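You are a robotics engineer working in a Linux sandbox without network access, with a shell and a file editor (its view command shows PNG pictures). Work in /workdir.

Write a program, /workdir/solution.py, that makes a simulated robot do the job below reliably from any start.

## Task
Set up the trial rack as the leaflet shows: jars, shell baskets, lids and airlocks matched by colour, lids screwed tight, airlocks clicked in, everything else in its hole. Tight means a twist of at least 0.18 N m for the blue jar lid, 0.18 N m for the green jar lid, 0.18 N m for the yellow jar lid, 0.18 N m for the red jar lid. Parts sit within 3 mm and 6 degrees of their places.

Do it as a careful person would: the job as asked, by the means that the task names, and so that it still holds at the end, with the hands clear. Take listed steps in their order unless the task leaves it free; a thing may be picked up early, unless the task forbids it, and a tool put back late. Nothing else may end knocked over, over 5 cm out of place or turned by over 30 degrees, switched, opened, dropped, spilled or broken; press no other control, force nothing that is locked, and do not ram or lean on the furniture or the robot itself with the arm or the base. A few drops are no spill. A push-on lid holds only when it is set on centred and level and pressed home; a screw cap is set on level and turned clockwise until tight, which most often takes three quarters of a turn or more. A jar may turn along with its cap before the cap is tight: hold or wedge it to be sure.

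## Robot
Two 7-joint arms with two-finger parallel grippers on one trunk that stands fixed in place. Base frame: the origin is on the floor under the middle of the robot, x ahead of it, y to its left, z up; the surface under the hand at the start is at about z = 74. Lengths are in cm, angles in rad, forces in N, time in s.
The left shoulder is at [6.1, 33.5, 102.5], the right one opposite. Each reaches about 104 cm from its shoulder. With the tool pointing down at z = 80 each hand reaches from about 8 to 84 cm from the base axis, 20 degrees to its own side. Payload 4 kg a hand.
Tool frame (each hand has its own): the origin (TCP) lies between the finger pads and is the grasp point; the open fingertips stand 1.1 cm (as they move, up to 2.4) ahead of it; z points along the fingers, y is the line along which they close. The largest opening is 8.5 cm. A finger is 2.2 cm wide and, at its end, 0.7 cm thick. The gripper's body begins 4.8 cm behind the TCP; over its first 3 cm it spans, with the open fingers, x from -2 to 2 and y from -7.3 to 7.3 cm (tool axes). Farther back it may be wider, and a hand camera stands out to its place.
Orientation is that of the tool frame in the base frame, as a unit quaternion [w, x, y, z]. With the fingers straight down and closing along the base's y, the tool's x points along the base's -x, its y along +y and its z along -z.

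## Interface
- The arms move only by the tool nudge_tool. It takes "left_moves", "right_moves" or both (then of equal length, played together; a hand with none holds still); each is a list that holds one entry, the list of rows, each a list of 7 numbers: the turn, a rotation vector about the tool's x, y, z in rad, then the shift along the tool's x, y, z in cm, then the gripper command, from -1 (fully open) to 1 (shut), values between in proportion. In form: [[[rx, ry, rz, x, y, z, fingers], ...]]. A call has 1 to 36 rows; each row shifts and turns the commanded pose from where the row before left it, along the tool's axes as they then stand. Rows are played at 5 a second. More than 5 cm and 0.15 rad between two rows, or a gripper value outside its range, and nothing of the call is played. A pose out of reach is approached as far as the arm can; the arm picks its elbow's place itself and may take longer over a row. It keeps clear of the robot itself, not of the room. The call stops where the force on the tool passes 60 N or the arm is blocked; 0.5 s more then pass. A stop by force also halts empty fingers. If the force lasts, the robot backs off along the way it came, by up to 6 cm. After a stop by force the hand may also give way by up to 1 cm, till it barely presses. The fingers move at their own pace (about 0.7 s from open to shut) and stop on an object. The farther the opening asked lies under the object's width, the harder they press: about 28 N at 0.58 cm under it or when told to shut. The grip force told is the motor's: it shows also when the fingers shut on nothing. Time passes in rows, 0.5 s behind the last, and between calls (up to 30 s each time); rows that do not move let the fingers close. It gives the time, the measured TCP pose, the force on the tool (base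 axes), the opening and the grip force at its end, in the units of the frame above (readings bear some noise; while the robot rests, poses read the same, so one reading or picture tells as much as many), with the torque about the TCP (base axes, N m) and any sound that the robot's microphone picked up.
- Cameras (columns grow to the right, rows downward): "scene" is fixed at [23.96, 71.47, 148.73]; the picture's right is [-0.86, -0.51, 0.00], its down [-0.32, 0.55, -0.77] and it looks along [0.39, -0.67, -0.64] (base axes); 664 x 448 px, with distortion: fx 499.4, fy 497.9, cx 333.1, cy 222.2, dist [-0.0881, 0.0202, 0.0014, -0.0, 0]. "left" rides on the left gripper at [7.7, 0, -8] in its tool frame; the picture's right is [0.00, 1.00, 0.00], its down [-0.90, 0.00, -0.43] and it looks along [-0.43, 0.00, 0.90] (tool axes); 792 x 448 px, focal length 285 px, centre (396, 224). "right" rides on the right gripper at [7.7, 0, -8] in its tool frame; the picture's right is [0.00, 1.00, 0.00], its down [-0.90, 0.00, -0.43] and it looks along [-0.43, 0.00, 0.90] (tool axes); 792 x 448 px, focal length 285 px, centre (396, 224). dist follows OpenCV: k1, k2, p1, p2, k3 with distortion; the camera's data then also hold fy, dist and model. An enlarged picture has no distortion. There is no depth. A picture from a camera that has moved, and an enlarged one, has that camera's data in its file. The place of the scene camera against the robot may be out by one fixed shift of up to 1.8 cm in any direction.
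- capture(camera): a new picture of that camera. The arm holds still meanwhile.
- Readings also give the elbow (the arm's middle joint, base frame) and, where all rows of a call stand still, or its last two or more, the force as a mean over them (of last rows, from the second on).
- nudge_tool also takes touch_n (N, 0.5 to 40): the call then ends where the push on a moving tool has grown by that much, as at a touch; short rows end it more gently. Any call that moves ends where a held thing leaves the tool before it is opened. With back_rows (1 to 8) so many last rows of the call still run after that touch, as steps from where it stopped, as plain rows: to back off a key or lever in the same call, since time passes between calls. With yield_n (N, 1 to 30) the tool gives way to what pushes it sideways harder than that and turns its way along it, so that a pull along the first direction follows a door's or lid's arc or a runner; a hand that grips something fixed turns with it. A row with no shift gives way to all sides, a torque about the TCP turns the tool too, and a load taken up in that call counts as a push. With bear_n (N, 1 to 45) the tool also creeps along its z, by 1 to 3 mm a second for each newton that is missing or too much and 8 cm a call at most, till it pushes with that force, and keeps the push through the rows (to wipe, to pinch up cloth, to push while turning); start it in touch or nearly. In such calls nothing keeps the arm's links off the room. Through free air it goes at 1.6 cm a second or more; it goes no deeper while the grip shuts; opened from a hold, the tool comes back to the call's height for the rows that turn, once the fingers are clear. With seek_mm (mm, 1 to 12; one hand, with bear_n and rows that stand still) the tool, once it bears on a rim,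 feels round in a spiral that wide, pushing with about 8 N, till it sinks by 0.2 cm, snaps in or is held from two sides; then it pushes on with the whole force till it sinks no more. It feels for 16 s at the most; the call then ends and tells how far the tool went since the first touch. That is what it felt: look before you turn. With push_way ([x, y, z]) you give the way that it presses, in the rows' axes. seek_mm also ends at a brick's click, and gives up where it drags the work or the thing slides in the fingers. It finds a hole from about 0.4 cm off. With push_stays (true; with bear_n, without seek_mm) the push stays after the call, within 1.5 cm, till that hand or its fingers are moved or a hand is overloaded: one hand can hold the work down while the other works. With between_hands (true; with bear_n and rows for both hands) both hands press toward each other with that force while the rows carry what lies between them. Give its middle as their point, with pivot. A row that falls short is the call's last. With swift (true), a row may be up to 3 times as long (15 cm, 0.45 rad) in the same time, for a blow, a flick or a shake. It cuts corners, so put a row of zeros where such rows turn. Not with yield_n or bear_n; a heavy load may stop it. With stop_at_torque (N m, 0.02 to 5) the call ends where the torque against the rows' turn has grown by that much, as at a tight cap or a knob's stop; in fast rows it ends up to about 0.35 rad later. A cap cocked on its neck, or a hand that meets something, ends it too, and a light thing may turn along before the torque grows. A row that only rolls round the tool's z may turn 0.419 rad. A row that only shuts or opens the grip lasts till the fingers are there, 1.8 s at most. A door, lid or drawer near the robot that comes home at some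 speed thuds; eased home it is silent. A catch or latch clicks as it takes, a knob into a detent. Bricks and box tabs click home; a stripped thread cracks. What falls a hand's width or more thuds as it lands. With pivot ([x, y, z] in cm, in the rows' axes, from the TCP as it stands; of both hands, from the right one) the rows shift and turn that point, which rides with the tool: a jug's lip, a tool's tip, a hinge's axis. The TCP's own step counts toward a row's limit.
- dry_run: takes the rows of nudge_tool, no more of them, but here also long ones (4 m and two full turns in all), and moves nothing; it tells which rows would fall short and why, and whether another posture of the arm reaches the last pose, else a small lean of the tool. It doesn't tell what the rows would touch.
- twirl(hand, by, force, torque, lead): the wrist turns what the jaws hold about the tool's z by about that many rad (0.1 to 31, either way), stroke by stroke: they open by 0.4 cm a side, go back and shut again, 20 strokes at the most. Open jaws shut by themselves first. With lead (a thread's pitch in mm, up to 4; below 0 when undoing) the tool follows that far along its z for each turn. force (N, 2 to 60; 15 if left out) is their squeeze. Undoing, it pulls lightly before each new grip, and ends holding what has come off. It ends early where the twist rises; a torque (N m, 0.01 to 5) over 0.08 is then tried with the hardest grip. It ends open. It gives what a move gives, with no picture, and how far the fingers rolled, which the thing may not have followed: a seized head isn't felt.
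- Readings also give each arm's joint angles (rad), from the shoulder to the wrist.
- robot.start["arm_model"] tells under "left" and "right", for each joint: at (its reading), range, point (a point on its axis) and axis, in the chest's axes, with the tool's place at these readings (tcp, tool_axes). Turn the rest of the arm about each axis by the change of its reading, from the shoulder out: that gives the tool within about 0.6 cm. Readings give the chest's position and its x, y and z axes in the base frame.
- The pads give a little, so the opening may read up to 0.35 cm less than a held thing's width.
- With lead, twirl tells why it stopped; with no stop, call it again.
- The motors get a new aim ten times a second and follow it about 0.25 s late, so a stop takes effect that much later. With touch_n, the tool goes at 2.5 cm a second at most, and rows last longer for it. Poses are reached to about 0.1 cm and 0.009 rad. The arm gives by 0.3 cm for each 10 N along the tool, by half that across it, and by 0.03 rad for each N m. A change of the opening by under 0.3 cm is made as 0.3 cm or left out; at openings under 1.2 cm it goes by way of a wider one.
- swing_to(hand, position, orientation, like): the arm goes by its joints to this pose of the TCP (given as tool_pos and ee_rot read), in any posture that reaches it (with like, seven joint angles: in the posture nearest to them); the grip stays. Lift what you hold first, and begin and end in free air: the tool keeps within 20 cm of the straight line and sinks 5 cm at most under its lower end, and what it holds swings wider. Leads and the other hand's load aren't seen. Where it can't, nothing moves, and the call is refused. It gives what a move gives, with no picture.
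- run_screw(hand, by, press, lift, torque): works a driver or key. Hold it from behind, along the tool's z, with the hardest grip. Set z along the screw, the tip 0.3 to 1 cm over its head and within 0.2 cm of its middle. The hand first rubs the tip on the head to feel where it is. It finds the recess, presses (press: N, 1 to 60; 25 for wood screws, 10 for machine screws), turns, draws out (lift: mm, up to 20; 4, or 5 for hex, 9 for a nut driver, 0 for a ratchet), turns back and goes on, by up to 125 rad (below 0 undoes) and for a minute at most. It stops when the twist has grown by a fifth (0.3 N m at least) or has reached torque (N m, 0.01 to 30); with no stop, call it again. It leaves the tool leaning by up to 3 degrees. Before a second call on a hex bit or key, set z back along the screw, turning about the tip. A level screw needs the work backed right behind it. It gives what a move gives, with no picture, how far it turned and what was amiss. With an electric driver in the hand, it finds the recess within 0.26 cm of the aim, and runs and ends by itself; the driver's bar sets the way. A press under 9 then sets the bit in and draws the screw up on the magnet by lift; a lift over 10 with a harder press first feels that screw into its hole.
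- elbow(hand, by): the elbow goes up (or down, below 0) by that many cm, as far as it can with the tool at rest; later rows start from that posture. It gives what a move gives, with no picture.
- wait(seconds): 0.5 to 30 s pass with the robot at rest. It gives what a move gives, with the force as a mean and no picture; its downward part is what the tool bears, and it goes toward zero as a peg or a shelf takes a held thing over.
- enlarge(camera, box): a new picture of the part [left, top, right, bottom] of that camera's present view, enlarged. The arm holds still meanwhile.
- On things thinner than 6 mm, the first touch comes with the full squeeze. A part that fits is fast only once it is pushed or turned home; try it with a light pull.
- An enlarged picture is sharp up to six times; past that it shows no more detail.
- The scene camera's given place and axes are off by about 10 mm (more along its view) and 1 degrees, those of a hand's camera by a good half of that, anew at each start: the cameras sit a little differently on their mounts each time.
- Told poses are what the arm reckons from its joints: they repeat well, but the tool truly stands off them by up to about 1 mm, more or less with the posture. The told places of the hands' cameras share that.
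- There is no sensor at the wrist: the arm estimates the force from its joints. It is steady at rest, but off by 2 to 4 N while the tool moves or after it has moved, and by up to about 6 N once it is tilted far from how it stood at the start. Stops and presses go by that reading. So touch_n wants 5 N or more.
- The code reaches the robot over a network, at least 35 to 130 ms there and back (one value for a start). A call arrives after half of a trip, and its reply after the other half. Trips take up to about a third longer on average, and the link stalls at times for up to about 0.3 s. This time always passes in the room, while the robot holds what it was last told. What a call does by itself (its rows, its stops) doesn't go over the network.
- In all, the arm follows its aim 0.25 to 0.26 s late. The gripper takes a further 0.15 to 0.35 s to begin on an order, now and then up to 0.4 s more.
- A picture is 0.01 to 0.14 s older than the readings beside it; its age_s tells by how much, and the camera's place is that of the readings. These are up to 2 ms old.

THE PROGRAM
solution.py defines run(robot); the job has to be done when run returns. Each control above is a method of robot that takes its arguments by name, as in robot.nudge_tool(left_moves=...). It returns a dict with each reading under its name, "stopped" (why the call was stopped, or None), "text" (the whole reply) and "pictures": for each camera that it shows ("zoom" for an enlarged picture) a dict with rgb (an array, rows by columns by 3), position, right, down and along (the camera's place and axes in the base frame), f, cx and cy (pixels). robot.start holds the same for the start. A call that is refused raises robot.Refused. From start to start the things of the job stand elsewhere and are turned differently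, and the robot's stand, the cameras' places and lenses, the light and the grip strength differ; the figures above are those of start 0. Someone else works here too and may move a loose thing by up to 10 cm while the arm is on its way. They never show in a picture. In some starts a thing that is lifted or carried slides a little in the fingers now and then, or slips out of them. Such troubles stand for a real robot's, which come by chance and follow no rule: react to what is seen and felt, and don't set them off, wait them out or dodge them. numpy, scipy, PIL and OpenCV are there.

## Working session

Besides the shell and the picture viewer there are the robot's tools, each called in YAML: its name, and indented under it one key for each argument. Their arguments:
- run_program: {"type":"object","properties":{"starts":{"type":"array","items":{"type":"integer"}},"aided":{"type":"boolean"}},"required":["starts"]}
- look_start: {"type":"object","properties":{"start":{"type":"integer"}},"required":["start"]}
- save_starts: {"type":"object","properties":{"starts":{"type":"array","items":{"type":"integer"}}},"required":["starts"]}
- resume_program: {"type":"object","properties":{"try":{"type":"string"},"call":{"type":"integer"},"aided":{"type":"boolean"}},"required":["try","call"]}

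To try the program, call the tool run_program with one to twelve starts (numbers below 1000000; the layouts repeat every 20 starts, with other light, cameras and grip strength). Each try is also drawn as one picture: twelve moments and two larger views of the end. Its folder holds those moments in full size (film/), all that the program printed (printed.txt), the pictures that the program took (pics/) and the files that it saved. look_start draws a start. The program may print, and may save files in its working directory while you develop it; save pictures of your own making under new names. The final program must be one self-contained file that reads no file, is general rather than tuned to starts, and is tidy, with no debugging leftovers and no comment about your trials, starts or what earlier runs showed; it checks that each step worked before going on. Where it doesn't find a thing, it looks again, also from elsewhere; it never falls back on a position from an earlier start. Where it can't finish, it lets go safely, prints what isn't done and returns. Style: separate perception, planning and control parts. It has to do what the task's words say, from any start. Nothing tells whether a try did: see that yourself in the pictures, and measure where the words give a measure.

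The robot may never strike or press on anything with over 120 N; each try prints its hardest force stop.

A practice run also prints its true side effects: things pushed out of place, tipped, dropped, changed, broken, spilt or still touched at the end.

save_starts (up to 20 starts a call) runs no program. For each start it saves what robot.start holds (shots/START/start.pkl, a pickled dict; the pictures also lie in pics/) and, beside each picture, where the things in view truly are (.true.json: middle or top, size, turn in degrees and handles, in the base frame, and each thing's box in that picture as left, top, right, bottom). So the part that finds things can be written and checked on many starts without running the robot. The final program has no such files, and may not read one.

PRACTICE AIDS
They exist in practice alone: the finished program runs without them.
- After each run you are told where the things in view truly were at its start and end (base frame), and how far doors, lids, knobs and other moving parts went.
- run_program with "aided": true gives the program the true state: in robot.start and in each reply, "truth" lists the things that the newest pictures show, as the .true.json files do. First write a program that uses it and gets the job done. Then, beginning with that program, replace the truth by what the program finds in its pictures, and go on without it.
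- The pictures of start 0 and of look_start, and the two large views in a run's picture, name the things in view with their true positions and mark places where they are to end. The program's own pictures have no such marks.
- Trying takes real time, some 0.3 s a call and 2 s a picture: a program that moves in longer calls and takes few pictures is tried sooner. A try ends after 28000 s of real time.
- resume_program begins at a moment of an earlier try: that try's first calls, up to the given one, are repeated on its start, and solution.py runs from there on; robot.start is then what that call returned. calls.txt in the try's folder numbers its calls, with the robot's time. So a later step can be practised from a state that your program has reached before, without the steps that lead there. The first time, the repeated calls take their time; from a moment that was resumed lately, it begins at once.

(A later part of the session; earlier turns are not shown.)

```bash
cd /workdir; cat src/50_planning.py
```

```text
# ======================================================================================================
# Planning
# ======================================================================================================

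AZIMUTHS = np.linspace(0, 2 * np.pi, 24, endpoint=False)
TRAVEL_FLOOR = Rack.BOARD + 11.0        # what travels stays over this height, and so over any loose part
HOVER = 2.0                             # a held part is measured this far over what takes it
RELEASE_GAP = 0.45                      # by which each finger leaves a part
IDLE_OPENING = 1.4
PARKS = {hand: pose([38, 48 * SIDE[hand], 106], tool_rot(2.0 * SIDE[hand])) for hand in HANDS}


@dataclass
class Berth:
    """Where a part is to come to rest, and how far it goes down after it first meets what takes it."""
    pose: np.ndarray
    lead_in: float = 0
    push: float = 0

    def correction(self, held):
        """The least motion that takes a part from its pose into the berth."""
        local = (inverse(self.pose) @ held.pose)[:3, :3]
        yaw = rotvec_of(turn(swing(local[:, 2], Z)) @ local)[2]
        if held.kind.likeness:
            pitch = 2 * np.pi / held.kind.likeness
            yaw = round(yaw / pitch) * pitch
        return spun(self.pose, [yaw])[0] @ inverse(held.pose)


@dataclass
class Load:
    """A part in a hand: its pose in the tool frame, and the grip."""
    part: Thing
    pose: np.ndarray
    grip: Grip

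    def at(self, tool):
        return self.part.at(tool @ self.pose)


@dataclass
class Pick:
    """A way to take up a part, and the tool's pose that will then bring it to its berth."""
    cost: float
    hand: str
    grip: Grip
    opening: float
    grasp: np.ndarray           # the tool's pose in the part's frame
    release: np.ndarray = None

    def hover(self, part):
        """The tool's pose over the part. From there it comes down as steeply as it can with the part between its pads."""
        tool = part.pose @ self.grasp
        way = unit(Z - tool[2, 1] * tool[:3, 1])
        height = max(apply(part.pose, part.model.skin)[:, 2].max() + 5.0, TRAVEL_FLOOR + 2.0)
        return shifted(tool, (height - tool[2, 3]) / way[2] * way)

    def lookout(self, part):
        """Beside the hover, where the camera sees more of the part's side."""
        hover = self.hover(part)
        return shifted(hover, 3.0 * hover[:3, 0] * [1, 1, 0])


@dataclass
class Move:
    part: Thing
    pick: Pick
    berth: Berth


@dataclass
class Screwing:
    """A way to turn a lid: the tool's poses along one clockwise stroke. An upright tool can leave strokes to the wrist."""
    pick: Pick
    stroke: np.ndarray
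    upright: bool


def tightness_cost(clearance):
    return np.where(clearance < 0.05, np.inf, np.interp(clearance, [0.05, 0.2, 0.4, 0.7], [5, 2, 0.6, 0]))


def grasps(grip, tilt):
    """Tool poses in a part's frame at each of the azimuths, leant about the line along which the fingers close."""
    rots = turn(np.outer(AZIMUTHS, Z)) @ turn(tilt * Y) @ TOOL_DOWN
    return pose(grip.height * Z - (Gripper.tip(grip.width) - grip.overlap) * rots[:, :, 2], rots)


class Planner:
    """Chooses grasps, viewpoints and routes that the arms can follow and that keep clear of the scene."""

    TILTS = np.radians([0, 10, -10, 20, -20, 30, -30, 40, -40, 50, -50, 62, -62, 75, -75, 90, -90, 105, -105, 120, -120, 135, -135])
    HANDS_APART = 24.0

    def __init__(self, scene, body):
        self.scene, self.body = scene, body

    # ---- room and reach

    def clearance(self, tools, skin, but=None):
        """For each tool pose, the room that is left around a set of points which ride with it."""
        points, spare = apply(tools, skin[0]), skin[1]
        room = points[..., 2] - Rack.TABLE + 0.25
        if self.scene.rack.pose is not None:
            local = apply(inverse(self.scene.rack.pose), points)
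            room = np.minimum(room, box_distance(local, *Rack.BOARD_CORNERS) + 0.25)
            room = np.minimum(room, np.minimum(34 - local[..., 0], 76 - np.abs(local[..., 1])))
        if self.scene.leaflet.pose is not None:
            room = np.minimum(room, self.scene.leaflet.model.distance(apply(inverse(self.scene.leaflet.pose), points)) - 0.4)
        low, high = points.min((0, 1)) - 3, points.max((0, 1)) + 3
        for solid in self.scene.solids(but):
            if box_distance(solid.middle, low, high) < solid.model.radius:
                near = np.all(np.abs(points - solid.middle) < solid.model.radius + 3, axis=-1)
                room[near] = np.minimum(room[near], solid.model.distance(apply(inverse(solid.pose), points[near])))
        return (room - spare).min(-1)

    def _way_clearance(self, tools, ways, skin, but):
        """The same, for poses that are reached from the given directions."""
        room = self.clearance(tools, skin, but)
        for distance in (1.3, 2.8, 4.5):
            open_ = room > 0
            if open_.any():
                room[open_] = np.minimum(room[open_], self.clearance(shifted(tools, distance * ways)[open_], skin, but))
        return room

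    def _apart(self, hand, tools):
        """Whether the hand keeps its distance from the other hand, and its wrist from the trunk."""
        backs = np.outer(np.arange(0, -32, -7.5), Z)
        own, other = apply(tools, backs), apply(self.body.tools[other_hand(hand)], backs)
        return ((np.linalg.norm(own[:, :, None] - other, axis=-1).min((1, 2)) > self.HANDS_APART)
                & (np.linalg.norm(own[:, -1, :2], axis=1) > 24))

    def _reach_cost(self, hand, tools, wanted):
        cost = np.full(len(tools), np.inf)
        if wanted.any():
            margin = self.body.arms[hand].solve(tools[wanted])[1]
            cost[wanted] = np.where(margin < 0, np.inf, np.interp(margin, [0, 0.15, 0.4], [1.0, 0.3, 0]))
        return cost

    @staticmethod
    def _raised(tools, points, floor=TRAVEL_FLOOR):
        return shifted(tools, np.maximum(floor - apply(tools, points)[..., 2].min(-1), 0)[..., None] * Z)

    # ---- routes

    def route(self, hand, end, opening, load=None, start=None, joints=None):
        """Tool poses up, across and down to a pose, and the posture there; None if there is no such way."""
        start, joints = (self.body.tools[hand], self.body.joints[hand]) if start is None else (start, joints)
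        points, spare = Gripper.skin(round(opening, 1), round(opening, 1))
        if load:
            points = np.concatenate([points, apply(load.pose, load.part.model.skin)])
            spare = np.pad(spare, (0, len(points) - len(spare)))
        for rider in [load.pose[:3, :3], TOOL_DOWN] if load else [TOOL_DOWN]:
            for across in level_lines(start, end, rider):
                if not self._apart(hand, across).all():
                    continue
                for rise in (0, 2, 4.5, 7.5, 11):
                    top = self._raised(np.concatenate([[start], across]), points, TRAVEL_FLOOR + rise)
                    if self.clearance(top, (points, spare), load and load.part).min() > 1.0:
                        corners = [start, *top, end]
                        steps = [line(a, b, 4.5, 0.145) for a, b in zip(corners, corners[1:])]
                        path = np.concatenate([steps[0], top[:1], *steps[1:-1], top[-1:], steps[-1]])
                        postures = self.body.arms[hand].follow(joints, path)
                        if postures is not None:
                            return path, postures[-1]
                        break
        return None

    def within_reach(self, hand, tool):
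        """The pose, or the nearest one that the arm can take in its preferred posture."""
        inward = unit((self.body.arms[hand].shoulder - tool[:3, 3]) * [1, 1, 0])
        tries = sorted(itertools.product(np.arange(0, 16, 2.0), np.arange(0, 0.9, 0.15)), key=lambda t: t[0] + 15 * t[1])
        tools = np.array([pose(tool[:3, 3] + shift * inward, turn(SIDE[hand] * yaw * Z) @ tool[:3, :3]) for shift, yaw in tries])
        return tools[np.argmax(self.body.arms[hand].solve(tools)[1] > 0.08)]

    def route_to_view(self, hand, target, wanted, elevation):
        """A route to where the hand's camera sees a point, as nearly as may be from the wanted level direction."""
        grid = np.array(list(itertools.product(np.radians([0, -20, 20, -40, 40, -65, 65, -90, 90, -130, 130]), (0, 0.2),
                                               (30, 37, 44), AZIMUTHS[::2], (0, 0.35))))
        aside, steeper, distance, yaw, lean = grid.T
        level = turn(np.outer(aside, Z)) @ unit(wanted * [1, 1, 0])
        eyes = target + distance[:, None] * (level * np.cos(elevation + steeper)[:, None] + np.outer(np.sin(elevation + steeper), Z))
        rots = tool_rot(yaw, lean[:, None] * np.cross(Z, level))
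        tools = pose(eyes - rots @ Gripper.CAMERA[:3, 3], rots)
        local = apply(inverse(tools @ Gripper.CAMERA), [target])[:, 0]
        right, down = local[:, :2].T / np.maximum(local[:, 2], 1)
        usable = (np.abs(right) < 0.95) & (down > -0.5) & (down < np.where(np.abs(right) > 0.7, 0.2, -0.05))
        yawing = np.arccos(np.clip(rots[:, :, 0] @ self.body.tools[hand][:3, 0], -1, 1))
        cost = np.abs(aside) + 1.5 * steeper + 0.02 * distance + 0.15 * yawing + 0.3 * lean
        cost += self._reach_cost(hand, tools, usable & self._apart(hand, tools))
        for k in np.argsort(cost)[:25]:
            if np.isfinite(cost[k]) and self.clearance(tools[k:k + 1], Gripper.skin(1.4, 1.4))[0] > 1.5:
                found = self.route(hand, tools[k], self.body.asked[hand])
                if found:
                    return found[0]
        return None

    # ---- grasps

    def _release_cost(self, part, grip, tools):
        skin = Gripper.skin(round(grip.width + 2 * RELEASE_GAP, 1), grip.width)
        return tightness_cost(self._way_clearance(tools, Z, skin, part) + 0.15)

    def _over_berth(self, part, berth, tools):
        """The tool's poses when it brings the part in over the berth."""
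        lowest = apply(berth.pose, part.model.skin)[:, 2].min()
        return shifted(tools, max(TRAVEL_FLOOR - lowest, berth.lead_in + HOVER) * Z)

    def _picks_with(self, part, berth, grip, gap, tilt):
        frames, opening, count = grasps(grip, tilt), round(grip.width + 2 * gap, 1), len(AZIMUTHS)
        takes, releases = part.pose @ frames, berth.pose @ frames
        allowed = (np.abs(takes[:, 2, 1]) < 0.6) & (takes[:, 2, 2] < 0.2)
        if grip.quarters:
            allowed &= np.isin(np.arange(count), np.array(grip.quarters) * count // 4)
        points, spare = Gripper.skin(grip.width, grip.width)
        if not allowed.any() or part.model.distance(apply(frames[0], points[spare > 0])).min() < 0.2:
            return []
        take_cost = np.full(count, np.inf)
        ways = unit(Z - takes[:, 2:3, 1] * takes[:, :3, 1])
        take_cost[allowed] = tightness_cost(self._way_clearance(takes[allowed], ways[allowed], Gripper.skin(opening, grip.width), part))
        steps = np.arange(count) - np.arange(count)[:, None]
        paired = np.isfinite(take_cost)[:, None] & (steps % (count // (part.kind.likeness or count)) == 0)
        if not paired.any():
            return []
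        release_cost = np.full(count, np.inf)
        release_cost[paired.any(0)] = self._release_cost(part, grip, releases[paired.any(0)])
        lifted = shifted(takes, max(TRAVEL_FLOOR - apply(part.pose, part.model.skin)[:, 2].min(), 0) * Z)
        turning = np.arccos(np.clip(takes[:, :3, 0] @ releases[:, :3, 0].T, -1, 1))
        picks = []
        for hand in HANDS:
            taking = take_cost + self._reach_cost(hand, lifted, np.isfinite(take_cost) & np.isfinite(release_cost).any())
            releasing = release_cost + self._reach_cost(hand, self._over_berth(part, berth, releases),
                                                        np.isfinite(release_cost) & np.isfinite(taking).any())
            crossing = max(-SIDE[hand] * (part.middle[1] - self.scene.rack.pose[1, 3]), 0) / 15
            costs = np.where(paired, taking[:, None] + releasing + 0.12 * turning + crossing, np.inf)
            for a, b in zip(*np.unravel_index(np.argsort(costs, axis=None)[:3], costs.shape)):
                if np.isfinite(costs[a, b]):
                    picks.append(Pick(costs[a, b], hand, grip, opening, frames[a], releases[b]))
        return picks

    def picks(self, part, berth, limit=np.inf):
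        """Ways to take a part to a berth that cost less than the limit, the best first."""
        options = sorted(((grip.cost + narrow + 2.0 * abs(tilt) ** 1.2, grip, gap, tilt) for grip in part.kind.grips
                          for gap, narrow in ((0.8, 0), (0.45, 0.3)) for tilt in self.TILTS), key=lambda option: option[0])
        waiting = []
        for base, *option in options:
            while waiting and waiting[0].cost <= min(base, limit):
                yield waiting.pop(0)
            if base < limit:
                waiting += [replace(pick, cost=pick.cost + base) for pick in self._picks_with(part, berth, *option)]
                waiting.sort(key=lambda pick: pick.cost)
        yield from (pick for pick in waiting if pick.cost < limit)

    def can_follow(self, part, berth, pick):
        """Whether the arm gets through the whole of a pick from its present posture."""
        arm, take, hover = self.body.arms[pick.hand], part.pose @ pick.grasp, pick.hover(part)
        coming = self.route(pick.hand, pick.lookout(part), pick.opening)
        postures = coming and arm.follow(coming[1], [hover, *line(hover, take)])
        if postures is None:
            return False
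        load, over = Load(part, inverse(pick.grasp), pick.grip), shifted(pick.release, (berth.lead_in + HOVER) * Z)
        carrying = self.route(pick.hand, over, pick.grip.width, load, take, postures[-1])
        return bool(carrying) and arm.follow(carrying[1], line(over, pick.release)) is not None

    def route_to_berth(self, hand, load, berth):
        """A route that ends with the load hovering over its berth."""
        ways = load.part.kind.likeness or len(AZIMUTHS)
        tools = spun(berth.pose, np.arange(ways) * 2 * np.pi / ways) @ inverse(load.pose)
        overs = shifted(tools, (berth.lead_in + HOVER) * Z)
        cost = self._release_cost(load.part, load.grip, tools)
        cost += 0.12 * np.arccos(np.clip(tools[:, :3, 0] @ self.body.tools[hand][:3, 0], -1, 1))
        cost += np.minimum(self._reach_cost(hand, self._over_berth(load.part, berth, tools), np.isfinite(cost)), 3)
        for k in np.argsort(cost)[:np.isfinite(cost).sum()]:
            found = self.route(hand, overs[k], load.grip.width, load)
            if found and self.body.arms[hand].follow(found[1], line(overs[k], tools[k])) is not None:
                return found[0]
        return None

    def resting_places(self, part, near):
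        """Berths on free spots of the board, standing and lying; the nearer to a point, the sooner."""
        grid = np.array(list(itertools.product(np.arange(-17, 5.1, 2), np.arange(-39, 39.1, 2), [Rack.BOARD - Rack.TOP])))
        spots = apply(self.scene.rack.pose, grid)
        room = np.full(len(spots), 9.0)
        for solid in self.scene.solids(part):
            outline = apply(solid.pose, solid.model.skin)
            room = np.minimum(room, np.linalg.norm((spots[:, None] - outline)[..., :2], axis=-1).min(1))
        room[Rack.floor(grid) == 0] = 0
        merit = np.where(room > part.model.radius + 1, room - 0.06 * np.linalg.norm(spots - near, axis=1), -np.inf)
        rots = [] if part.kind in (AIRLOCK, FUNNEL, MARKER) else [np.eye(3)]
        rots += [turn(yaw * Z) @ turn(np.pi / 2 * Y) for yaw in np.radians([180, 135, 225, 90, 270])]
        for _ in range(3):
            if np.isfinite(merit.max()):
                spot = spots[merit.argmax()]
                merit[np.linalg.norm(spots - spot, axis=1) < 16] = -np.inf
                for rot in rots:
                    foot = spot - rot @ part.model.middle * [1, 1, 0]
                    yield Berth(pose(foot - (part.model.skin @ rot[2]).min() * Z, rot))

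    def berth(self, part):
        return Berth(self.scene.seat(part), part.kind.entry - part.kind.seat, part.kind.push)

    def best_move(self, part, berth, limit=np.inf):
        picks = itertools.islice(self.picks(part, berth, limit), 15)
        return next((Move(part, pick, berth) for pick in picks if self.can_follow(part, berth, pick)), None)

    def detour(self, part):
        """A move to a resting place, if possible to one from which the part can go on to its seat."""
        best, best_cost = None, np.inf
        for rest in self.resting_places(part, part.middle):
            move = self.best_move(part, rest, best_cost)
            if move:
                onward = self.best_move(part.at(rest.pose), self.berth(part), min(best_cost - move.pick.cost, 20))
                cost = move.pick.cost + (onward.pick.cost if onward else 20)
                if cost < best_cost:
                    best, best_cost = move, cost
        return best

    def next_move(self, parts):
        """The easiest move of one of the parts to its seat; else one to a resting place, of a part or of its neighbour."""
        best = None
        for part in parts:
            best = self.best_move(part, self.berth(part), best.pick.cost if best else 7) or best
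            if best and best.pick.cost < 1:
                break
        neighbours = [other for other in self.scene.located() if other not in parts and not self.scene.is_engaged(other)
                      and any(np.linalg.norm(other.middle - part.middle) < 9 for part in parts)]
        return best or next(filter(None, map(self.detour, parts + neighbours)), None)

    def screwings(self, lid):
        """Ways to screw a lid down, the best first."""
        grip, count = LID.grips[0], len(AZIMUTHS)
        opening = round(grip.width + 2 * RELEASE_GAP, 1)
        for tilt in np.radians([0, 6, -6, 10, -10, 15, -15, 22, -22]):
            frames, found = grasps(grip, tilt), []
            clear = self.clearance(shifted(lid.pose @ frames, -0.6 * Z), Gripper.skin(opening, grip.width), lid) > 0.05
            for hand in HANDS:
                cost = self._reach_cost(hand, shifted(lid.pose @ frames, 3.5 * Z), clear)
                for first in range(count):
                    stroke = (first - np.arange(9 if tilt == 0 else 7)) % count
                    if np.isfinite(cost[stroke]).all():
                        crossing = -0.02 * SIDE[hand] * (lid.pose[1, 3] - self.scene.rack.pose[1, 3])
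                        yawing = 0.1 * angle_between((lid.pose @ frames[first])[:3, 0], self.body.tools[hand][:3, 0])
                        pick = Pick(cost[stroke].max() + crossing + yawing, hand, grip, opening, frames[first])
                        found.append(Screwing(pick, frames[stroke], tilt == 0 and clear.all()))
            for screwing in sorted(found, key=lambda screwing: screwing.pick.cost)[:4]:
                coming = self.route(screwing.pick.hand, screwing.pick.lookout(lid), opening)
                if coming and self.body.arms[screwing.pick.hand].follow(coming[1], lid.pose @ screwing.stroke) is not None:
                    yield screwing
```

```bash
cd /workdir; cat src/60_control.py
```

```text
# ======================================================================================================
# Control
# ======================================================================================================

class Mishap(Exception):
    """A step did not go as planned."""


class Body:
    """The arms and their cameras: turns tool poses into the robot's calls, and keeps the newest readings."""

    MAX_ROWS = 36
    PICTURE = np.array([792, 448])

    def __init__(self, robot):
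        self.robot = robot
        self.arms = {hand: Kinematics(hand, robot.start) for hand in HANDS}
        self.tools, self.joints, self.openings = {}, {}, {}
        self.snaps = 0
        self._note(robot.start)
        self.asked = dict(self.openings)

    def _note(self, reply):
        self.snaps += "snap" in reply["text"]
        for hand in HANDS:
            rot = Rotation.from_quat(np.roll(reply[f"{hand}_ee_rot"], -1)).as_matrix()
            self.tools[hand] = pose(reply[f"{hand}_tool_pos"], rot)
            self.joints[hand], self.openings[hand] = np.array(reply[f"{hand}_joint angles"]), reply[f"{hand}_opening"]
        return reply

    def play(self, hand, path, opening=None, **manner):
        """Takes the tool through poses, one a row, unless the call is stopped. Gives the last reply."""
        self.asked[hand] = self.asked[hand] if opening is None else opening
        steps = inverse(np.concatenate([[self.tools[hand]], path[:-1]])) @ path
        fingers = np.clip(1 - 2 * self.asked[hand] / Gripper.MAX_OPENING, -1, 1)
        rows = np.c_[rotvec_of(steps[:, :3, :3]), steps[:, :3, 3], np.full(len(steps), fingers)]
        for batch in np.array_split(rows, 1 + (len(rows) - 1) // self.MAX_ROWS):
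            reply = self._note(self.robot.nudge_tool(**{f"{hand}_moves": [batch.tolist()]}, **manner))
            if reply["stopped"]:
                break
        return reply

    def travel(self, hand, path, opening=None, **manner):
        """Follows a path that should be free."""
        reply = self.play(hand, path, opening, **manner)
        if reply["stopped"] or np.linalg.norm((self.tools[hand] - path[-1])[:3, 3]) > 1.0:
            raise Mishap(f"the {hand} hand did not get through ({reply['stopped'] or 'it fell short'})")

    def line_to(self, hand, end, step=3.5):
        return line(self.tools[hand], end, step)

    def rise(self, hand, by):
        return self.play(hand, self.line_to(hand, shifted(self.tools[hand], by * Z), 2.0))

    def stay(self, hand, opening=None, rows=1, **manner):
        return self.play(hand, np.tile(self.tools[hand], (rows, 1, 1)), opening, **manner)

    def swing(self, hand, end):
        """Takes the arm by its joints to a pose, in its preferred posture."""
        quaternion = np.roll(Rotation.from_matrix(end[:3, :3]).as_quat(), 1)
        try:
            self._note(self.robot.swing_to(hand=hand, position=end[:3, 3].tolist(), orientation=quaternion.tolist(),
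                                           like=self.arms[hand].solve(end)[0][0].tolist()))
        except self.robot.Refused:
            self.play(hand, self.line_to(hand, end))

    def twirl(self, hand, by, torque):
        return self._note(self.robot.twirl(hand=hand, by=by, force=15, torque=torque, lead=float(np.copysign(10 * THREAD_PITCH, by))))

    def picture(self, hand, target=None):
        """All that a hand's camera sees, or an enlarged picture of what is around a point."""
        if target is None:
            return self.robot.capture(camera=hand)["pictures"][hand]
        local = apply(inverse(self.tools[hand] @ Gripper.CAMERA), [target])[0]
        half = self.PICTURE / 2 / np.clip(local[2] / Gripper.FOCAL / 0.045, 1.2, 5)
        centre = np.clip(local[:2] / local[2] * Gripper.FOCAL + self.PICTURE / 2, half, self.PICTURE - half)
        box = np.r_[centre - half, centre + half].round().astype(int).tolist()
        return self.robot.enlarge(camera=hand, box=box)["pictures"]["zoom"]

    def hulls(self, hand):
        """Sets of points around those parts of the robot that a hand's camera may see."""
        other = other_hand(hand)
        blocks = [apply(self.tools[each], Gripper.fingers(self.openings[each]).reshape(-1, 8, 3)) for each in HANDS]
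        blocks.append(apply(self.tools[other], Gripper.body().reshape(-1, 8, 3)))
        elbow, wrist = self.arms[other].forward(self.joints[other][None])[1][0, [3, 5]]
        blocks.append(np.linspace(elbow, wrist, 6)[:, None] + np.array(list(itertools.product((-4.5, 4.5), repeat=3))))
        return np.concatenate(blocks)

    def holds_something(self, hand):
        return self.asked[hand] == 0 and self.openings[hand] > 0.2


class Lookout:
    """Takes the cameras round the table, and keeps the scene up to date."""

    # Places of the left tool (x, y, yaw and pitch in degrees); the right one takes their mirror images.
    FIRST_LOOKS = ((47, 20, 10, 10), (58, 10, 10, 15), (36, 30, 20, 0))                    # in the base frame
    ROUNDS = (((-12, 18, 5, 0), (-1, 19, 10, 15), (-3, 40, 25, 5), (-18, 38, 60, -10), (-4, 28, 100, -25), (0, 20, 175, -10)),
              ((-20, 6, 20, 0), (-24, 28, 80, -5), (-12, 54, 70, 0), (4, 50, 40, 5), (8, 36, 150, -5), (2, 4, 90, 0)))

    def __init__(self, scene, body, planner):
        self.scene, self.body, self.planner = scene, body, planner
        self.balances, self.mounts = {}, {hand: np.eye(4) for hand in HANDS}

    def park(self, hand):
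        """Takes an empty hand out of the way, and its arm into the preferred posture."""
        found = self.planner.route(hand, PARKS[hand], max(self.body.asked[hand], IDLE_OPENING))
        if found:
            self.body.play(hand, found[0], IDLE_OPENING)
        if np.abs(self.body.joints[hand] - self.body.arms[hand].solve(PARKS[hand])[0][0]).max() > 0.45:
            self.body.rise(hand, max(PARKS[hand][2, 3] + 2 - self.body.tools[hand][2, 3], 0))
            self.body.swing(hand, PARKS[hand])

    def view(self, hand, target=None):
        view = View(hand, self.body.picture(hand, target), self.balances[hand], self.mounts[hand], self.body.hulls(hand))
        self.body.tools[hand] = view.tool
        return view

    def _tour(self, hand, origin, stations, balance=False):
        """Views from stations about a point; the first two may set the camera's colour balance."""
        shots = []
        for x, y, yaw, pitch in stations:
            rot = tool_rot(SIDE[hand] * np.radians(yaw)) @ turn(-np.radians(pitch) * Y)
            station = self.planner.within_reach(hand, pose(origin * [1, 1, 0] + [x, SIDE[hand] * y, 101], rot))
            found = self.planner.route(hand, station, IDLE_OPENING)
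            if found:
                self.body.play(hand, found[0], IDLE_OPENING)
            shots.append((self.body.picture(hand), self.body.hulls(hand)))
        self.park(hand)
        if balance:
            self.balances[hand] = wood_balance([picture["rgb"] for picture, _ in shots[:2]])
        return [View(hand, picture, self.balances[hand], self.mounts[hand], hulls) for picture, hulls in shots]

    def _round(self, stations, balance=False):
        return [view for hand in HANDS for view in self._tour(hand, self.scene.rack.pose[:3, 3], stations, balance)]

    def find_rack(self):
        """Finds the rack, and by it how the cameras sit. Gives the views that were taken of it."""
        scene, views = self.scene, []
        for station in self.FIRST_LOOKS:
            views += [view for hand in HANDS for view in self._tour(hand, np.zeros(3), [station], balance=not views)]
            rough = find_rack(scene.rack, views, scene.rng)
            if rough is not None:
                scene.set_rack(rough)
                near_views = self._round(self.ROUNDS[0], balance=True)
                place, mounts, sightings = calibrate(scene.rack, near_views, scene.rng)
                if sightings >= 2:
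                    self.mounts = mounts
                    scene.set_rack(place)
                    return near_views
        return None

    def survey(self, views=None):
        """Checks what is known and searches for the rest; looks from other places too if something is still missing."""
        views = views or self._round(self.ROUNDS[0])
        self.scene.update(views)
        if not self.scene.is_complete():
            self.scene.update(views + self._round(self.ROUNDS[1]))

    def post(self, hand, target, beside):
        """Sends an idle hand to watch a point in line with the other hand's pads. Tells whether it got there."""
        across = beside[:3, 1] * np.copysign(1, beside[1, 1] * SIDE[hand] - 0.3 * beside[0, 1])
        path = self.planner.route_to_view(hand, target, unit(across - 0.3 * X), 0.7)
        if path is not None:
            self.body.travel(hand, path)
        return path is not None

    def close_views(self, hand, target, watched, blockers):
        """The working hand's view and, if the other hand watches, its enlarged view; both set right by the rack."""
        views = [self.view(hand)] + ([self.view(other_hand(hand), target)] if watched else [])
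        return [anchored(view, self.scene.rack, blockers) for view in views]


class Handler:
    """Takes up parts and sets them down, one hand at a time."""

    TOUCH, FIRM = 6.0, 14.0

    def __init__(self, scene, body, planner, lookout):
        self.scene, self.body, self.planner, self.lookout = scene, body, planner, lookout
        self.hand, self.load, self.watched = HANDS[0], None, False

    # ---- taking up

    def _reach(self, part, pick):
        """Brings the open fingers round a part, after a last look at it and at the loose parts near it."""
        scene, body, hand = self.scene, self.body, pick.hand
        self.hand = hand
        found = self.planner.route(hand, pick.lookout(part), pick.opening)
        if not found:
            raise Mishap(f"there is no way to the {part.name}")
        body.travel(hand, found[0], pick.opening)
        view = self.lookout.view(hand)
        lost = scene.revise([view], [other for other in scene.located() if other is not part and not scene.is_engaged(other)
                                     and np.linalg.norm(other.middle - part.middle) < 18])
        doubt = spread(0.3, 0.002, 0.03, 0.06) if part.pose[2, 2] > 0.999 else spread(0.3, 0.03, 0.1, 0.06)
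        if not scene.refit(part, [view], doubt) or lost:
            raise Mishap(f"the {(lost + [part])[0].name} is not where it was")
        hover = pick.hover(part)
        body.travel(hand, body.line_to(hand, hover))
        if body.play(hand, body.line_to(hand, part.pose @ pick.grasp, 0.48), touch_n=self.TOUCH + 2)["stopped"]:
            part.pose = None
            raise Mishap(f"the fingers met something on their way to the {part.name}")

    def take(self, part, pick):
        self._reach(part, pick)
        self.body.stay(self.hand, 0)
        if abs(self.body.openings[self.hand] - pick.grip.width + 0.1) > 0.35:
            self.body.stay(self.hand, pick.opening)
            part.pose = None
            raise Mishap(f"the fingers did not get hold of the {part.name}")
        self.load, part.pose = Load(part, inverse(pick.grasp), pick.grip), None
        self.scene.handled.add(part)
        self.scene.fastened.discard(part)

    # ---- setting down

    def _carry(self, path, **manner):
        self.body.travel(self.hand, path, **manner)
        self._check_hold()

    def _check_hold(self):
        if not self.body.holds_something(self.hand):
            raise Mishap(f"the {self.load.part.name} slipped out of the fingers")

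    def _bring(self, berth):
        """Carries the load over a berth; where it has to fit in there, the other hand comes to watch."""
        self.dismiss_watcher()
        path = self.planner.route_to_berth(self.hand, self.load, berth)
        if path is None:
            raise Mishap(f"there is no way to set the {self.load.part.name} down")
        self._carry(path)
        if berth.lead_in:
            tool = self.body.tools[self.hand]
            self.watched = self.lookout.post(other_hand(self.hand), self.load.at(tool).pose[:3, 3], tool)

    def _measure(self):
        """Looks how the load sits in the fingers, and gives it at its true pose."""
        self._check_hold()
        held, solids = self.load.at(self.body.tools[self.hand]), self.scene.solids()
        own, *others = self.lookout.close_views(self.hand, held.pose[:3, 3], self.watched, solids + [held])
        place, support = fit_held(self.load.at(own.tool), own.tool, [own.variant(own.all_labels), *others], solids, self.scene.rng)
        if support > 0.5:
            self.load.pose = inverse(own.tool) @ place
        return self.load.at(own.tool)

    def _line_up(self, berth):
        """Sets the load exactly over its berth, and gives the tool's pose that will seat it."""
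        for _ in range(5):
            goal = berth.correction(self._measure()) @ self.body.tools[self.hand]
            over = shifted(goal, (berth.lead_in + HOVER) * Z)
            error = twist_between(self.body.tools[self.hand], over, 0 * X)
            size = max(np.linalg.norm(error[:2]), abs(error[2]) / 2, 8 * np.linalg.norm(error[3:]))
            if size > 1.5:
                self._bring(berth)
                continue
            self._carry(self.body.line_to(self.hand, over))
            if size < 0.35:
                return goal
        raise Mishap(f"the {self.load.part.name} could not be lined up")

    def _touch(self, goal):
        """Goes down till the load meets something; gives how far the tool then is over its goal."""
        self.body.play(self.hand, self.body.line_to(self.hand, shifted(goal, -1.5 * Z), 0.3), touch_n=self.TOUCH)
        self._check_hold()
        return self.body.tools[self.hand][2, 3] - goal[2, 3]

    def _bear(self, goal, force, **manner):
        """Presses straight down; gives how far the tool then is over its goal."""
        down = self.body.tools[self.hand][:3, :3].T @ -Z
        self.body.stay(self.hand, rows=6, bear_n=force, push_way=down.tolist(), **manner)
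        self._check_hold()
        return self.body.tools[self.hand][2, 3] - goal[2, 3]

    def _click_in(self, goal, force):
        snaps = self.body.snaps
        for extra in (0, 7):
            gap = self._bear(goal, force + extra)
            if self.body.snaps > snaps:
                self.scene.fastened.add(self.load.part)
                return 0
        return gap

    def _lower(self, goal, berth, feel):
        """Lowers the load; tells whether it went in. It may feel round for the hole where it meets the rim."""
        snaps, gap = self.body.snaps, self._touch(goal)
        if not berth.lead_in:
            return gap < 1.0
        if feel and gap > berth.lead_in - 0.3:
            gap = self._bear(goal, self.TOUCH + 3, seek_mm=4)
        if berth.push and self.body.snaps > snaps:
            self.scene.fastened.add(self.load.part)
            gap = 0
        elif berth.push and gap < berth.lead_in + 0.4:
            gap = self._click_in(goal, berth.push)
        elif 0.2 < gap < berth.lead_in - 0.4:
            gap = self._bear(goal, self.FIRM)
        return -0.6 < gap < max(0.4, berth.lead_in - 1.0)

    def _let_go(self, berth):
        """Opens the fingers, lifts them off and looks whether the part has stayed."""
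        part, grip = self.load.part, self.load.grip
        part.pose, self.load = self.load.at(self.body.tools[self.hand]).pose, None
        self.body.stay(self.hand, grip.width + 2 * RELEASE_GAP)
        part.pose = berth.correction(part) @ part.pose
        self._leave(part)

    def _leave(self, part):
        top = apply(part.pose, part.model.skin)[:, 2].max()
        self.body.rise(self.hand, top + 5.0 - self.body.tools[self.hand][2, 3])
        views = self.lookout.close_views(self.hand, part.middle, self.watched, self.scene.solids())
        if not self.scene.refit(part, views, spread(0.2, 0.03, 0.3, 0.05)):
            raise Mishap(f"the {part.name} did not stay where it was put")

    def place(self, berth):
        self._bring(berth)
        for attempt in range(4):
            goal = self._line_up(berth)
            if self._lower(goal, berth, feel=attempt >= 1):
                return self._let_go(berth)
            self._carry(self.body.line_to(self.hand, shifted(goal, (berth.lead_in + HOVER) * Z), 1.5))
        raise Mishap(f"the {self.load.part.name} did not go in")

    def press_home(self, part, pick):
        """Grips a part that is in line with its seat but not home, and pushes it down."""
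        berth = self.planner.berth(part)
        gap = self.scene.height_over_seat(part)
        self.take(part, pick)
        goal = shifted(self.body.tools[self.hand], -gap * Z)
        if berth.push:
            self._click_in(goal, berth.push)
        else:
            self._bear(goal, self.FIRM)
        self._let_go(berth)

    # ---- screwing

    def _twirl(self):
        for _ in range(3):
            if "torque asked for" in self.body.twirl(self.hand, 12, LID_TORQUE)["text"]:
                return True
        return False

    def _stroke(self, lid, screwing):
        """Turns the lid stroke by stroke with a leaning tool, till the twist rises."""
        body, hand = self.body, self.hand
        for _ in range(12):
            frames = lid.pose @ screwing.stroke
            frames = shifted(frames, -np.outer(np.arange(len(frames)), Z) * THREAD_PITCH / len(AZIMUTHS))
            body.stay(hand, 0)
            path = np.concatenate([line(a, b, roll=0.05) for a, b in zip(frames, frames[1:])])
            reply = body.play(hand, path, stop_at_torque=LID_TORQUE)
            body.stay(hand, screwing.pick.opening)
            reached = np.argmin(np.linalg.norm(frames[:, :3, 0] - body.tools[hand][:3, 0], axis=1))
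            lid.pose = shifted(lid.pose, (frames[reached] - frames[0])[2, 3] * Z)
            if reply["stopped"]:
                return True
            back = lid.pose @ screwing.stroke[::-1]
            body.travel(hand, np.concatenate([line(a, b) for a, b in zip([body.tools[hand], *back], back)]))
        return False

    def screw_down(self, lid, screwing):
        """Turns a lid till it is tight; that counts only at the end of its thread."""
        self._reach(lid, screwing.pick)
        start = self.body.tools[self.hand][2, 3]
        lid_pose = lid.pose
        tight = self._twirl() if screwing.upright else self._stroke(lid, screwing)
        lid.pose = shifted(lid_pose, (self.body.tools[self.hand][2, 3] - start) * Z)
        self.body.stay(self.hand, screwing.pick.opening)
        self._leave(lid)
        if tight and self.scene.height_over_seat(lid) < LID_TIGHT_SEAT - LID.seat + 0.25:
            self.scene.fastened.add(lid)

    # ---- leaving off

    def dismiss_watcher(self):
        if self.watched:
            self.watched = False
            self.lookout.park(other_hand(self.hand))

    def withdraw(self):
        self.dismiss_watcher()
        self.lookout.park(self.hand)

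    def recover(self):
        """After a mishap: sets down what is still held, frees the fingers and withdraws."""
        body, hand = self.body, self.hand
        if self.load:
            body.stay(hand, rows=4)
            held = self.load.at(body.tools[hand])
            for rest in self.planner.resting_places(held, held.middle):
                if self.load and body.holds_something(hand):
                    with contextlib.suppress(Mishap):
                        self.place(rest)
        if self.load and body.holds_something(hand):
            self.dismiss_watcher()
            body.play(hand, body.line_to(hand, shifted(body.tools[hand], -25 * Z), 0.5), touch_n=self.TOUCH)
            body.stay(hand, body.openings[hand] + 2 * RELEASE_GAP)
        self.load = None
        body.rise(hand, max(98 - body.tools[hand][2, 3], 0))
        for each in (other_hand(hand), hand):
            self.lookout.park(each)
        self.watched = False
```

```bash
cd /workdir; cat src/70_job.py; cat tools/dev.py; cat /tmp/c4.py; nproc; free -g
```

```text
# ======================================================================================================
# The job
# ======================================================================================================

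class Job:
    """Works through the leaflet's steps. What is to be done next always follows from the scene as it was last seen."""

    MAX_ATTEMPTS = 7

    def __init__(self, robot):
        self.scene, self.body = Scene(np.random.default_rng(0)), Body(robot)
        self.planner = Planner(self.scene, self.body)
        self.lookout = Lookout(self.scene, self.body, self.planner)
        self.handler = Handler(self.scene, self.body, self.planner, self.lookout)
        self.attempts = Counter()

    def undone(self):
        return [part for part in self.scene.parts if not self.scene.is_done(part)]

    def due(self):
        """The parts of the first step that can still be worked on."""
        undone = self.undone()
        open_parts = [part for part in undone if self.attempts[part] < self.MAX_ATTEMPTS and self.scene.below(part) not in undone]
        return next(filter(None, ([part for part in open_parts if part.kind in step] for step in STEPS)), [])

    def _tighten(self, lid):
        self.attempts[lid] += 1
        screwing = next(self.planner.screwings(lid), None)
        if screwing:
            self.handler.screw_down(lid, screwing)

    def _press(self, part):
        self.attempts[part] += 1
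        move = self.planner.best_move(part, self.planner.berth(part))
        if move:
            self.handler.press_home(part, move.pick)

    def _transfer(self, parts):
        move = self.planner.next_move(parts)
        self.attempts.update([move.part] if move and move.part in parts else parts)
        if not move:
            raise Mishap(f"there is no way to take up the {parts[0].name}")
        self.handler.take(move.part, move.pick)
        self.handler.place(move.berth)

    def advance(self, parts):
        """Does one piece of work on one of the parts."""
        engaged = next(filter(self.scene.is_engaged, parts), None)
        located = [part for part in parts if part.pose is not None]
        if engaged and engaged.kind is LID and self.scene.is_seated(engaged):
            self._tighten(engaged)
        elif engaged:
            self._press(engaged)
        elif located:
            self._transfer(located)
        else:
            self.attempts.update(3 * parts)
            raise Mishap(f"the {parts[0].name} is not to be seen")
        self.handler.withdraw()

    def work(self):
        for hand in HANDS:
            self.lookout.park(hand)
        views = self.lookout.find_rack()
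        if not views:
            print("The rack was not found.")
            return
        self.lookout.survey(views)
        while self.due():
            try:
                self.advance(self.due())
                if not self.due():
                    self.lookout.survey()
            except Mishap as mishap:
                print(f"Looking again: {mishap}.")
                self.handler.recover()
                self.lookout.survey()


def run(robot):
    job = Job(robot)
    try:
        job.work()
    except robot.Refused as refusal:
        print(f"Stopping, since a call was refused: {refusal}")
        job.handler.recover()
    undone = [part.name for part in job.undone()]
    print("Not done: " + ", ".join(undone) + "." if undone else "The trial rack is set up.")
# ---- development logging (never part of the final program)
import pickle as _pickle, time as _time
np.set_printoptions(precision=2,suppress=True,linewidth=200)
_G=globals(); _S={'t':0,'n':0,'pics':0,'truth':{}}
_TN={'funnel':'small pink funnel','bottle':'small vinegar bottle','marker':'batch marker','cup':'dosing cup'}
def _tname(p): return _TN.get(p.name) or f"{p.colour} "+{'jar':'trial jar','basket':'shell basket','lid':'jar lid','airlock':'airlock'}[p.kind.name]
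_f=open('dev.txt','w')
def _p(*a):
    print(f"[{_S['n']} {_S['t']:.0f}s]",*a,file=_f,flush=True)
def _tr(p):
    t=_S['truth'].get(_tname(p))
    return f" truth{np.array(t['centre'])} tilt{t['tilt']} yaw{t['yaw']}" if t else ''
def _desc(p):
    return f"{p.name} "+('None' if p.pose is None else f"{p.middle} tilt{np.degrees(angle_between(p.pose[:3,2],Z)):.1f} yaw{np.degrees(rotvec_of(p.pose[:3,:3])[2]):.0f}")+_tr(p)
class _Robot:
    def __init__(s,r): s._r=r; s.start=r.start; s.Refused=r.Refused
    def __getattr__(s,name):
        def call(**kw):
            r=getattr(s._r,name)(**kw); _S['n']+=1; _S['t']=r.get('time_s',_S['t'])
            if 'truth' in r: _S['truth']={t['name']:t for t in r['truth']}
            for p in r.get('pictures',{}).values(): p['index']=_S['pics']; _S['pics']+=1
            extra=[l for l in r['text'].split('\n') if l and not l.startswith(('left_','right_','chest','time_s','left joints','right joints'))]
            opts={k:v for k,v in kw.items() if not k.endswith('_moves') and k not in('like','orientation','position','push_way')}
            if name not in('capture','enlarge') and (extra or set(opts)-{'touch_n','hand'}):
                h=kw.get('hand') or ('left' if 'left_moves' in kw else 'right')
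                _p('  call',name,h,opts,r[h+'_tool_pos'],'F',r[h+'_ft_force'],'T',r[h+'_torque'],'o',r[h+'_opening'],['touch' if 'force on the tool changed' in e else e[:150] for e in extra])
            return r
        return call
def _wrap(owner,name,after=None,before=None):
    fn=owner[name] if isinstance(owner,dict) else getattr(owner,name)
    def w(*a,**k):
        pre=before(*a,**k) if before else None
        t=_time.process_time()
        try: r=fn(*a,**k)
        except Mishap as m:
            if not getattr(m,'told',0): _p('MISHAP',m); m.told=1
            raise
        _S['dt']=_time.process_time()-t
        if after: after(r,pre,*a,**k)
        return r
    if isinstance(owner,dict): owner[name]=w
    else: setattr(owner,name,w)
def _dump(tag,obj): _pickle.dump(obj,open(f"{tag}_{_S['n']}.pkl",'wb'))
def _state(sc): return dict(rack=sc.rack.pose,leaflet=sc.leaflet.pose,parts={p.name:p.pose for p in sc.parts},handled=[p.name for p in sc.handled])
_wrap(_G,'anchored',lambda r,pre,view,rack,b:_p('  anchor',view.hand,'none' if r is view else (twist_between(rack.pose,r.camera@inverse(view.camera)@rack.pose,0*X)*[1,1,1,57,57,57])))
_wrap(_G,'fit_held',lambda r,pre,th,tool,views,b,rng:_p('  held',len(views),'sup %.2f'%r[1],'in tool',twist_between(inverse(tool)@th.pose,inverse(tool)@r[0],th.model.middle)*[1,1,1,57,57,57],_desc(th.at(r[0]))))
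_wrap(_G,'calibrate',lambda r,pre,*a:_p('calibrate',r[0][:3,3],r[2],{h:twist_between(np.eye(4),m,0*X)*[1,1,1,57,57,57] for h,m in r[1].items()}))
def _refit_pre(sc,part,views,doubt): return part.pose
def _refit(r,pre,sc,part,views,doubt):
    place,ev=fit_edges(part.at(pre),views,sc.solids(part),doubt,(8,5,3,2,2))
    _p('  refit',len(views),'sup %.2f n%d share %.2f'%(ev.support,ev.expected,colour_share(part.at(place),views,sc.solids(part))),twist_between(pre,place,part.model.middle)*[1,1,1,57,57,57],_desc(part),'over %.2f'%sc.height_over_seat(part))
_wrap(Scene,'refit',_refit,_refit_pre)
_wrap(Scene,'revise',lambda r,pre,*a:r and _p('  LOST',[p.name+_tr(p) for p in r]))
_wrap(Scene,'update',lambda r,pre,sc,views:_p('update %.0fs'%_S['dt'],len(views),'missing',[p.name for p in sc.parts if p.pose is None],'found',[_desc(p) for p in sc.parts if p.pose is not None and p.name in pre and (len(pre)<20 or p.pose[2,2]<.999)]),lambda sc,views:[p.name for p in sc.parts if p.pose is None])
_wrap(Planner,'next_move',lambda r,pre,pl,parts:_p('MOVE %.1fs'%_S['dt'],r and (_desc(r.part),r.pick.hand,'cost %.1f tilt %.0f'%(r.pick.cost,np.degrees(np.arccos(np.clip(-r.pick.grasp[2,2],-1,1)))),r.pick.grip.height,r.pick.opening,'seat' if r.berth.lead_in else f'REST {r.berth.pose[:3,3]} {r.berth.pose[:3,2]}')))
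_wrap(Handler,'_touch',lambda r,pre,h,goal:_p('  touch gap %.2f'%r))
_wrap(Handler,'_bear',lambda r,pre,h,goal,f,**k:_p('  bear',f,k,'gap %.2f'%r))
_wrap(Handler,'take',lambda r,pre,h,part,pick:_p('  took',h.body.openings[h.hand]))
_wrap(Handler,'screw_down',lambda r,pre,h,lid,s:_p('SCREWED',lid.name,s.upright,lid in h.scene.fastened))
_wrap(Handler,'press_home',before=lambda h,part,pick:_p('PRESS',part.name))
_wrap(Lookout,'post',lambda r,pre,*a:r or _p('  NO WATCHER'))
_wrap(View,'__init__',lambda r,pre,v,hand,picture,balance,*a:v.__dict__.update(index=picture['index'],balance=balance))
_cases=[]
def _case(kind,views,**kw):
    _cases.append(dict(kind=kind,n=_S['n'],views=[(v.index,v.hand,v.balance,v.camera,v.tool,v.hulls.astype('f4')) for v in views],state=_state(_S['job'].scene),truth=_S['truth'],**kw))
_wrap(_G,'fit_held',before=lambda th,tool,views,b,rng:_case('held',views,part=th.name,pose=th.pose,tool=tool))
_wrap(Scene,'refit',before=lambda sc,part,views,doubt:_case('refit',views,part=part.name,doubt=doubt))
_wrap(Scene,'update',before=lambda sc,views:_case('update',views))
_wrap(Job,'__init__',lambda r,pre,job,robot:_S.update(job=job))
def _checkpoint(job,parts):
    _dump('state',dict(_state(job.scene),fastened=[p.name for p in job.scene.fastened],mounts=job.lookout.mounts,balances=job.lookout.balances,attempts={p.name:n for p,n in job.attempts.items()},arm_model=job.body.robot.start['arm_model']))
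    _pickle.dump(_cases,open('cases.pkl','wb'))
_wrap(Job,'advance',before=_checkpoint)
def _restore(robot,file):
    st=_pickle.load(open(file,'rb')); robot.start=dict(robot.start)
    robot.start['arm_model']=st.get('arm_model') or _pickle.load(open('/workdir/shots/0/start.pkl','rb'))['arm_model']
    job=Job(robot); sc=job.scene; sc.set_rack(st['rack']); sc.leaflet.pose=st['leaflet']
    for p in sc.parts:
        p.pose=st['parts'][p.name]
        if p.name in st['handled']: sc.handled.add(p)
        if p.name in st.get('fastened',st.get('tight')): sc.fastened.add(p)
    job.lookout.mounts,job.lookout.balances=st['mounts'],st['balances']; job.body.asked={h:1.4 for h in HANDS}
    return job
_run=run
def run(robot):
    try:
        if robot.start['time_s']>1: resumed(_Robot(robot))
        else: _run(_Robot(robot))
    finally:
        _p('END cpu %.0f'%_time.process_time()); _pickle.dump(_cases,open('cases.pkl','wb'))
from cases import *
def glass_contrast(thing, views, blockers,offs=(-0.5,0.15)):
    steps = [np.zeros(5)]
    for view in views:
        edges = visible_edges(thing, view, blockers, glass=True); edges = edges.only(edges.paints == GLASS)
        at, across = view.project(edges.points), picture_normals(edges, view)*view.focal / np.linalg.norm(thing.middle - view.eye)
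        inner, outer = (view.rgb[view.index(at + offset*across)] + 4. for offset in offs)
        steps.append(np.log(inner[:,2]/inner[:,0]*outer[:,0]/outer[:,2]).clip(0, 0.3))
    return np.concatenate(steps).mean()
def rev(th): return th.at(th.pose @ pose(2 * th.kind.reversed_about * Z, turn(np.pi * X)))
def show(tag,th,V,B):
    print(tag,'tilt %.0f'%np.degrees(angle_between(th.pose[:3,2],Z)),len(V),[(round(glass_contrast(th,V,B,o),3),round(glass_contrast(rev(th),V,B,o),3)) for o in((-0.5,0.15),(-0.35,0.15),(-0.3,0.1),(-0.4,0.25))])
for d in ('013_start16','013_start1','013_start13'):
    R=Run(d)
    for c in R.cases:
        if c['kind']=='refit' and 'jar' in c['part']:
            sc,part,V=R.load(c); t=c['truth'].get(tname(part))
            th=part.at(fit_edges(part,V,sc.solids(part),c['doubt'],(8,5,3,2,2))[0])
            show(f"{d} {c['n']} {part.name} truth {t and t['tilt']}",th,V,sc.solids(part))
        if c['kind']=='update':
            sc,_,V=R.load(c); nxt=next((k for k in R.cases if k['n']>c['n']),None)
            if nxt:
              sc2,_,_=R.load(nxt)
              for p in sc2.parts[:4]:
                if p.pose is not None and p.pose[2,2]<0.9: show(f"   UPDATE {d} {c['n']} {p.name}",p,nearest_views(V,p.middle),sc2.solids(p))
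        if c['kind']=='held' and 'jar' in c['part']:
            sc,part,V=R.load(c); t=c['truth'].get(tname(part))
            th=part.at(fit_held(part.at(c['pose']),c['tool'],[V[0].variant(V[0].all_labels)]+V[1:],sc.solids(),sc.rng)[0])
            show(f"      HELD {d} {c['n']} {part.name} truth {t and t['tilt']}",th,V,sc.solids(part))
2
               total        used        free      shared  buff/cache   available
Mem:               3           0           3           0           0           3
Swap:              0           0           0
```

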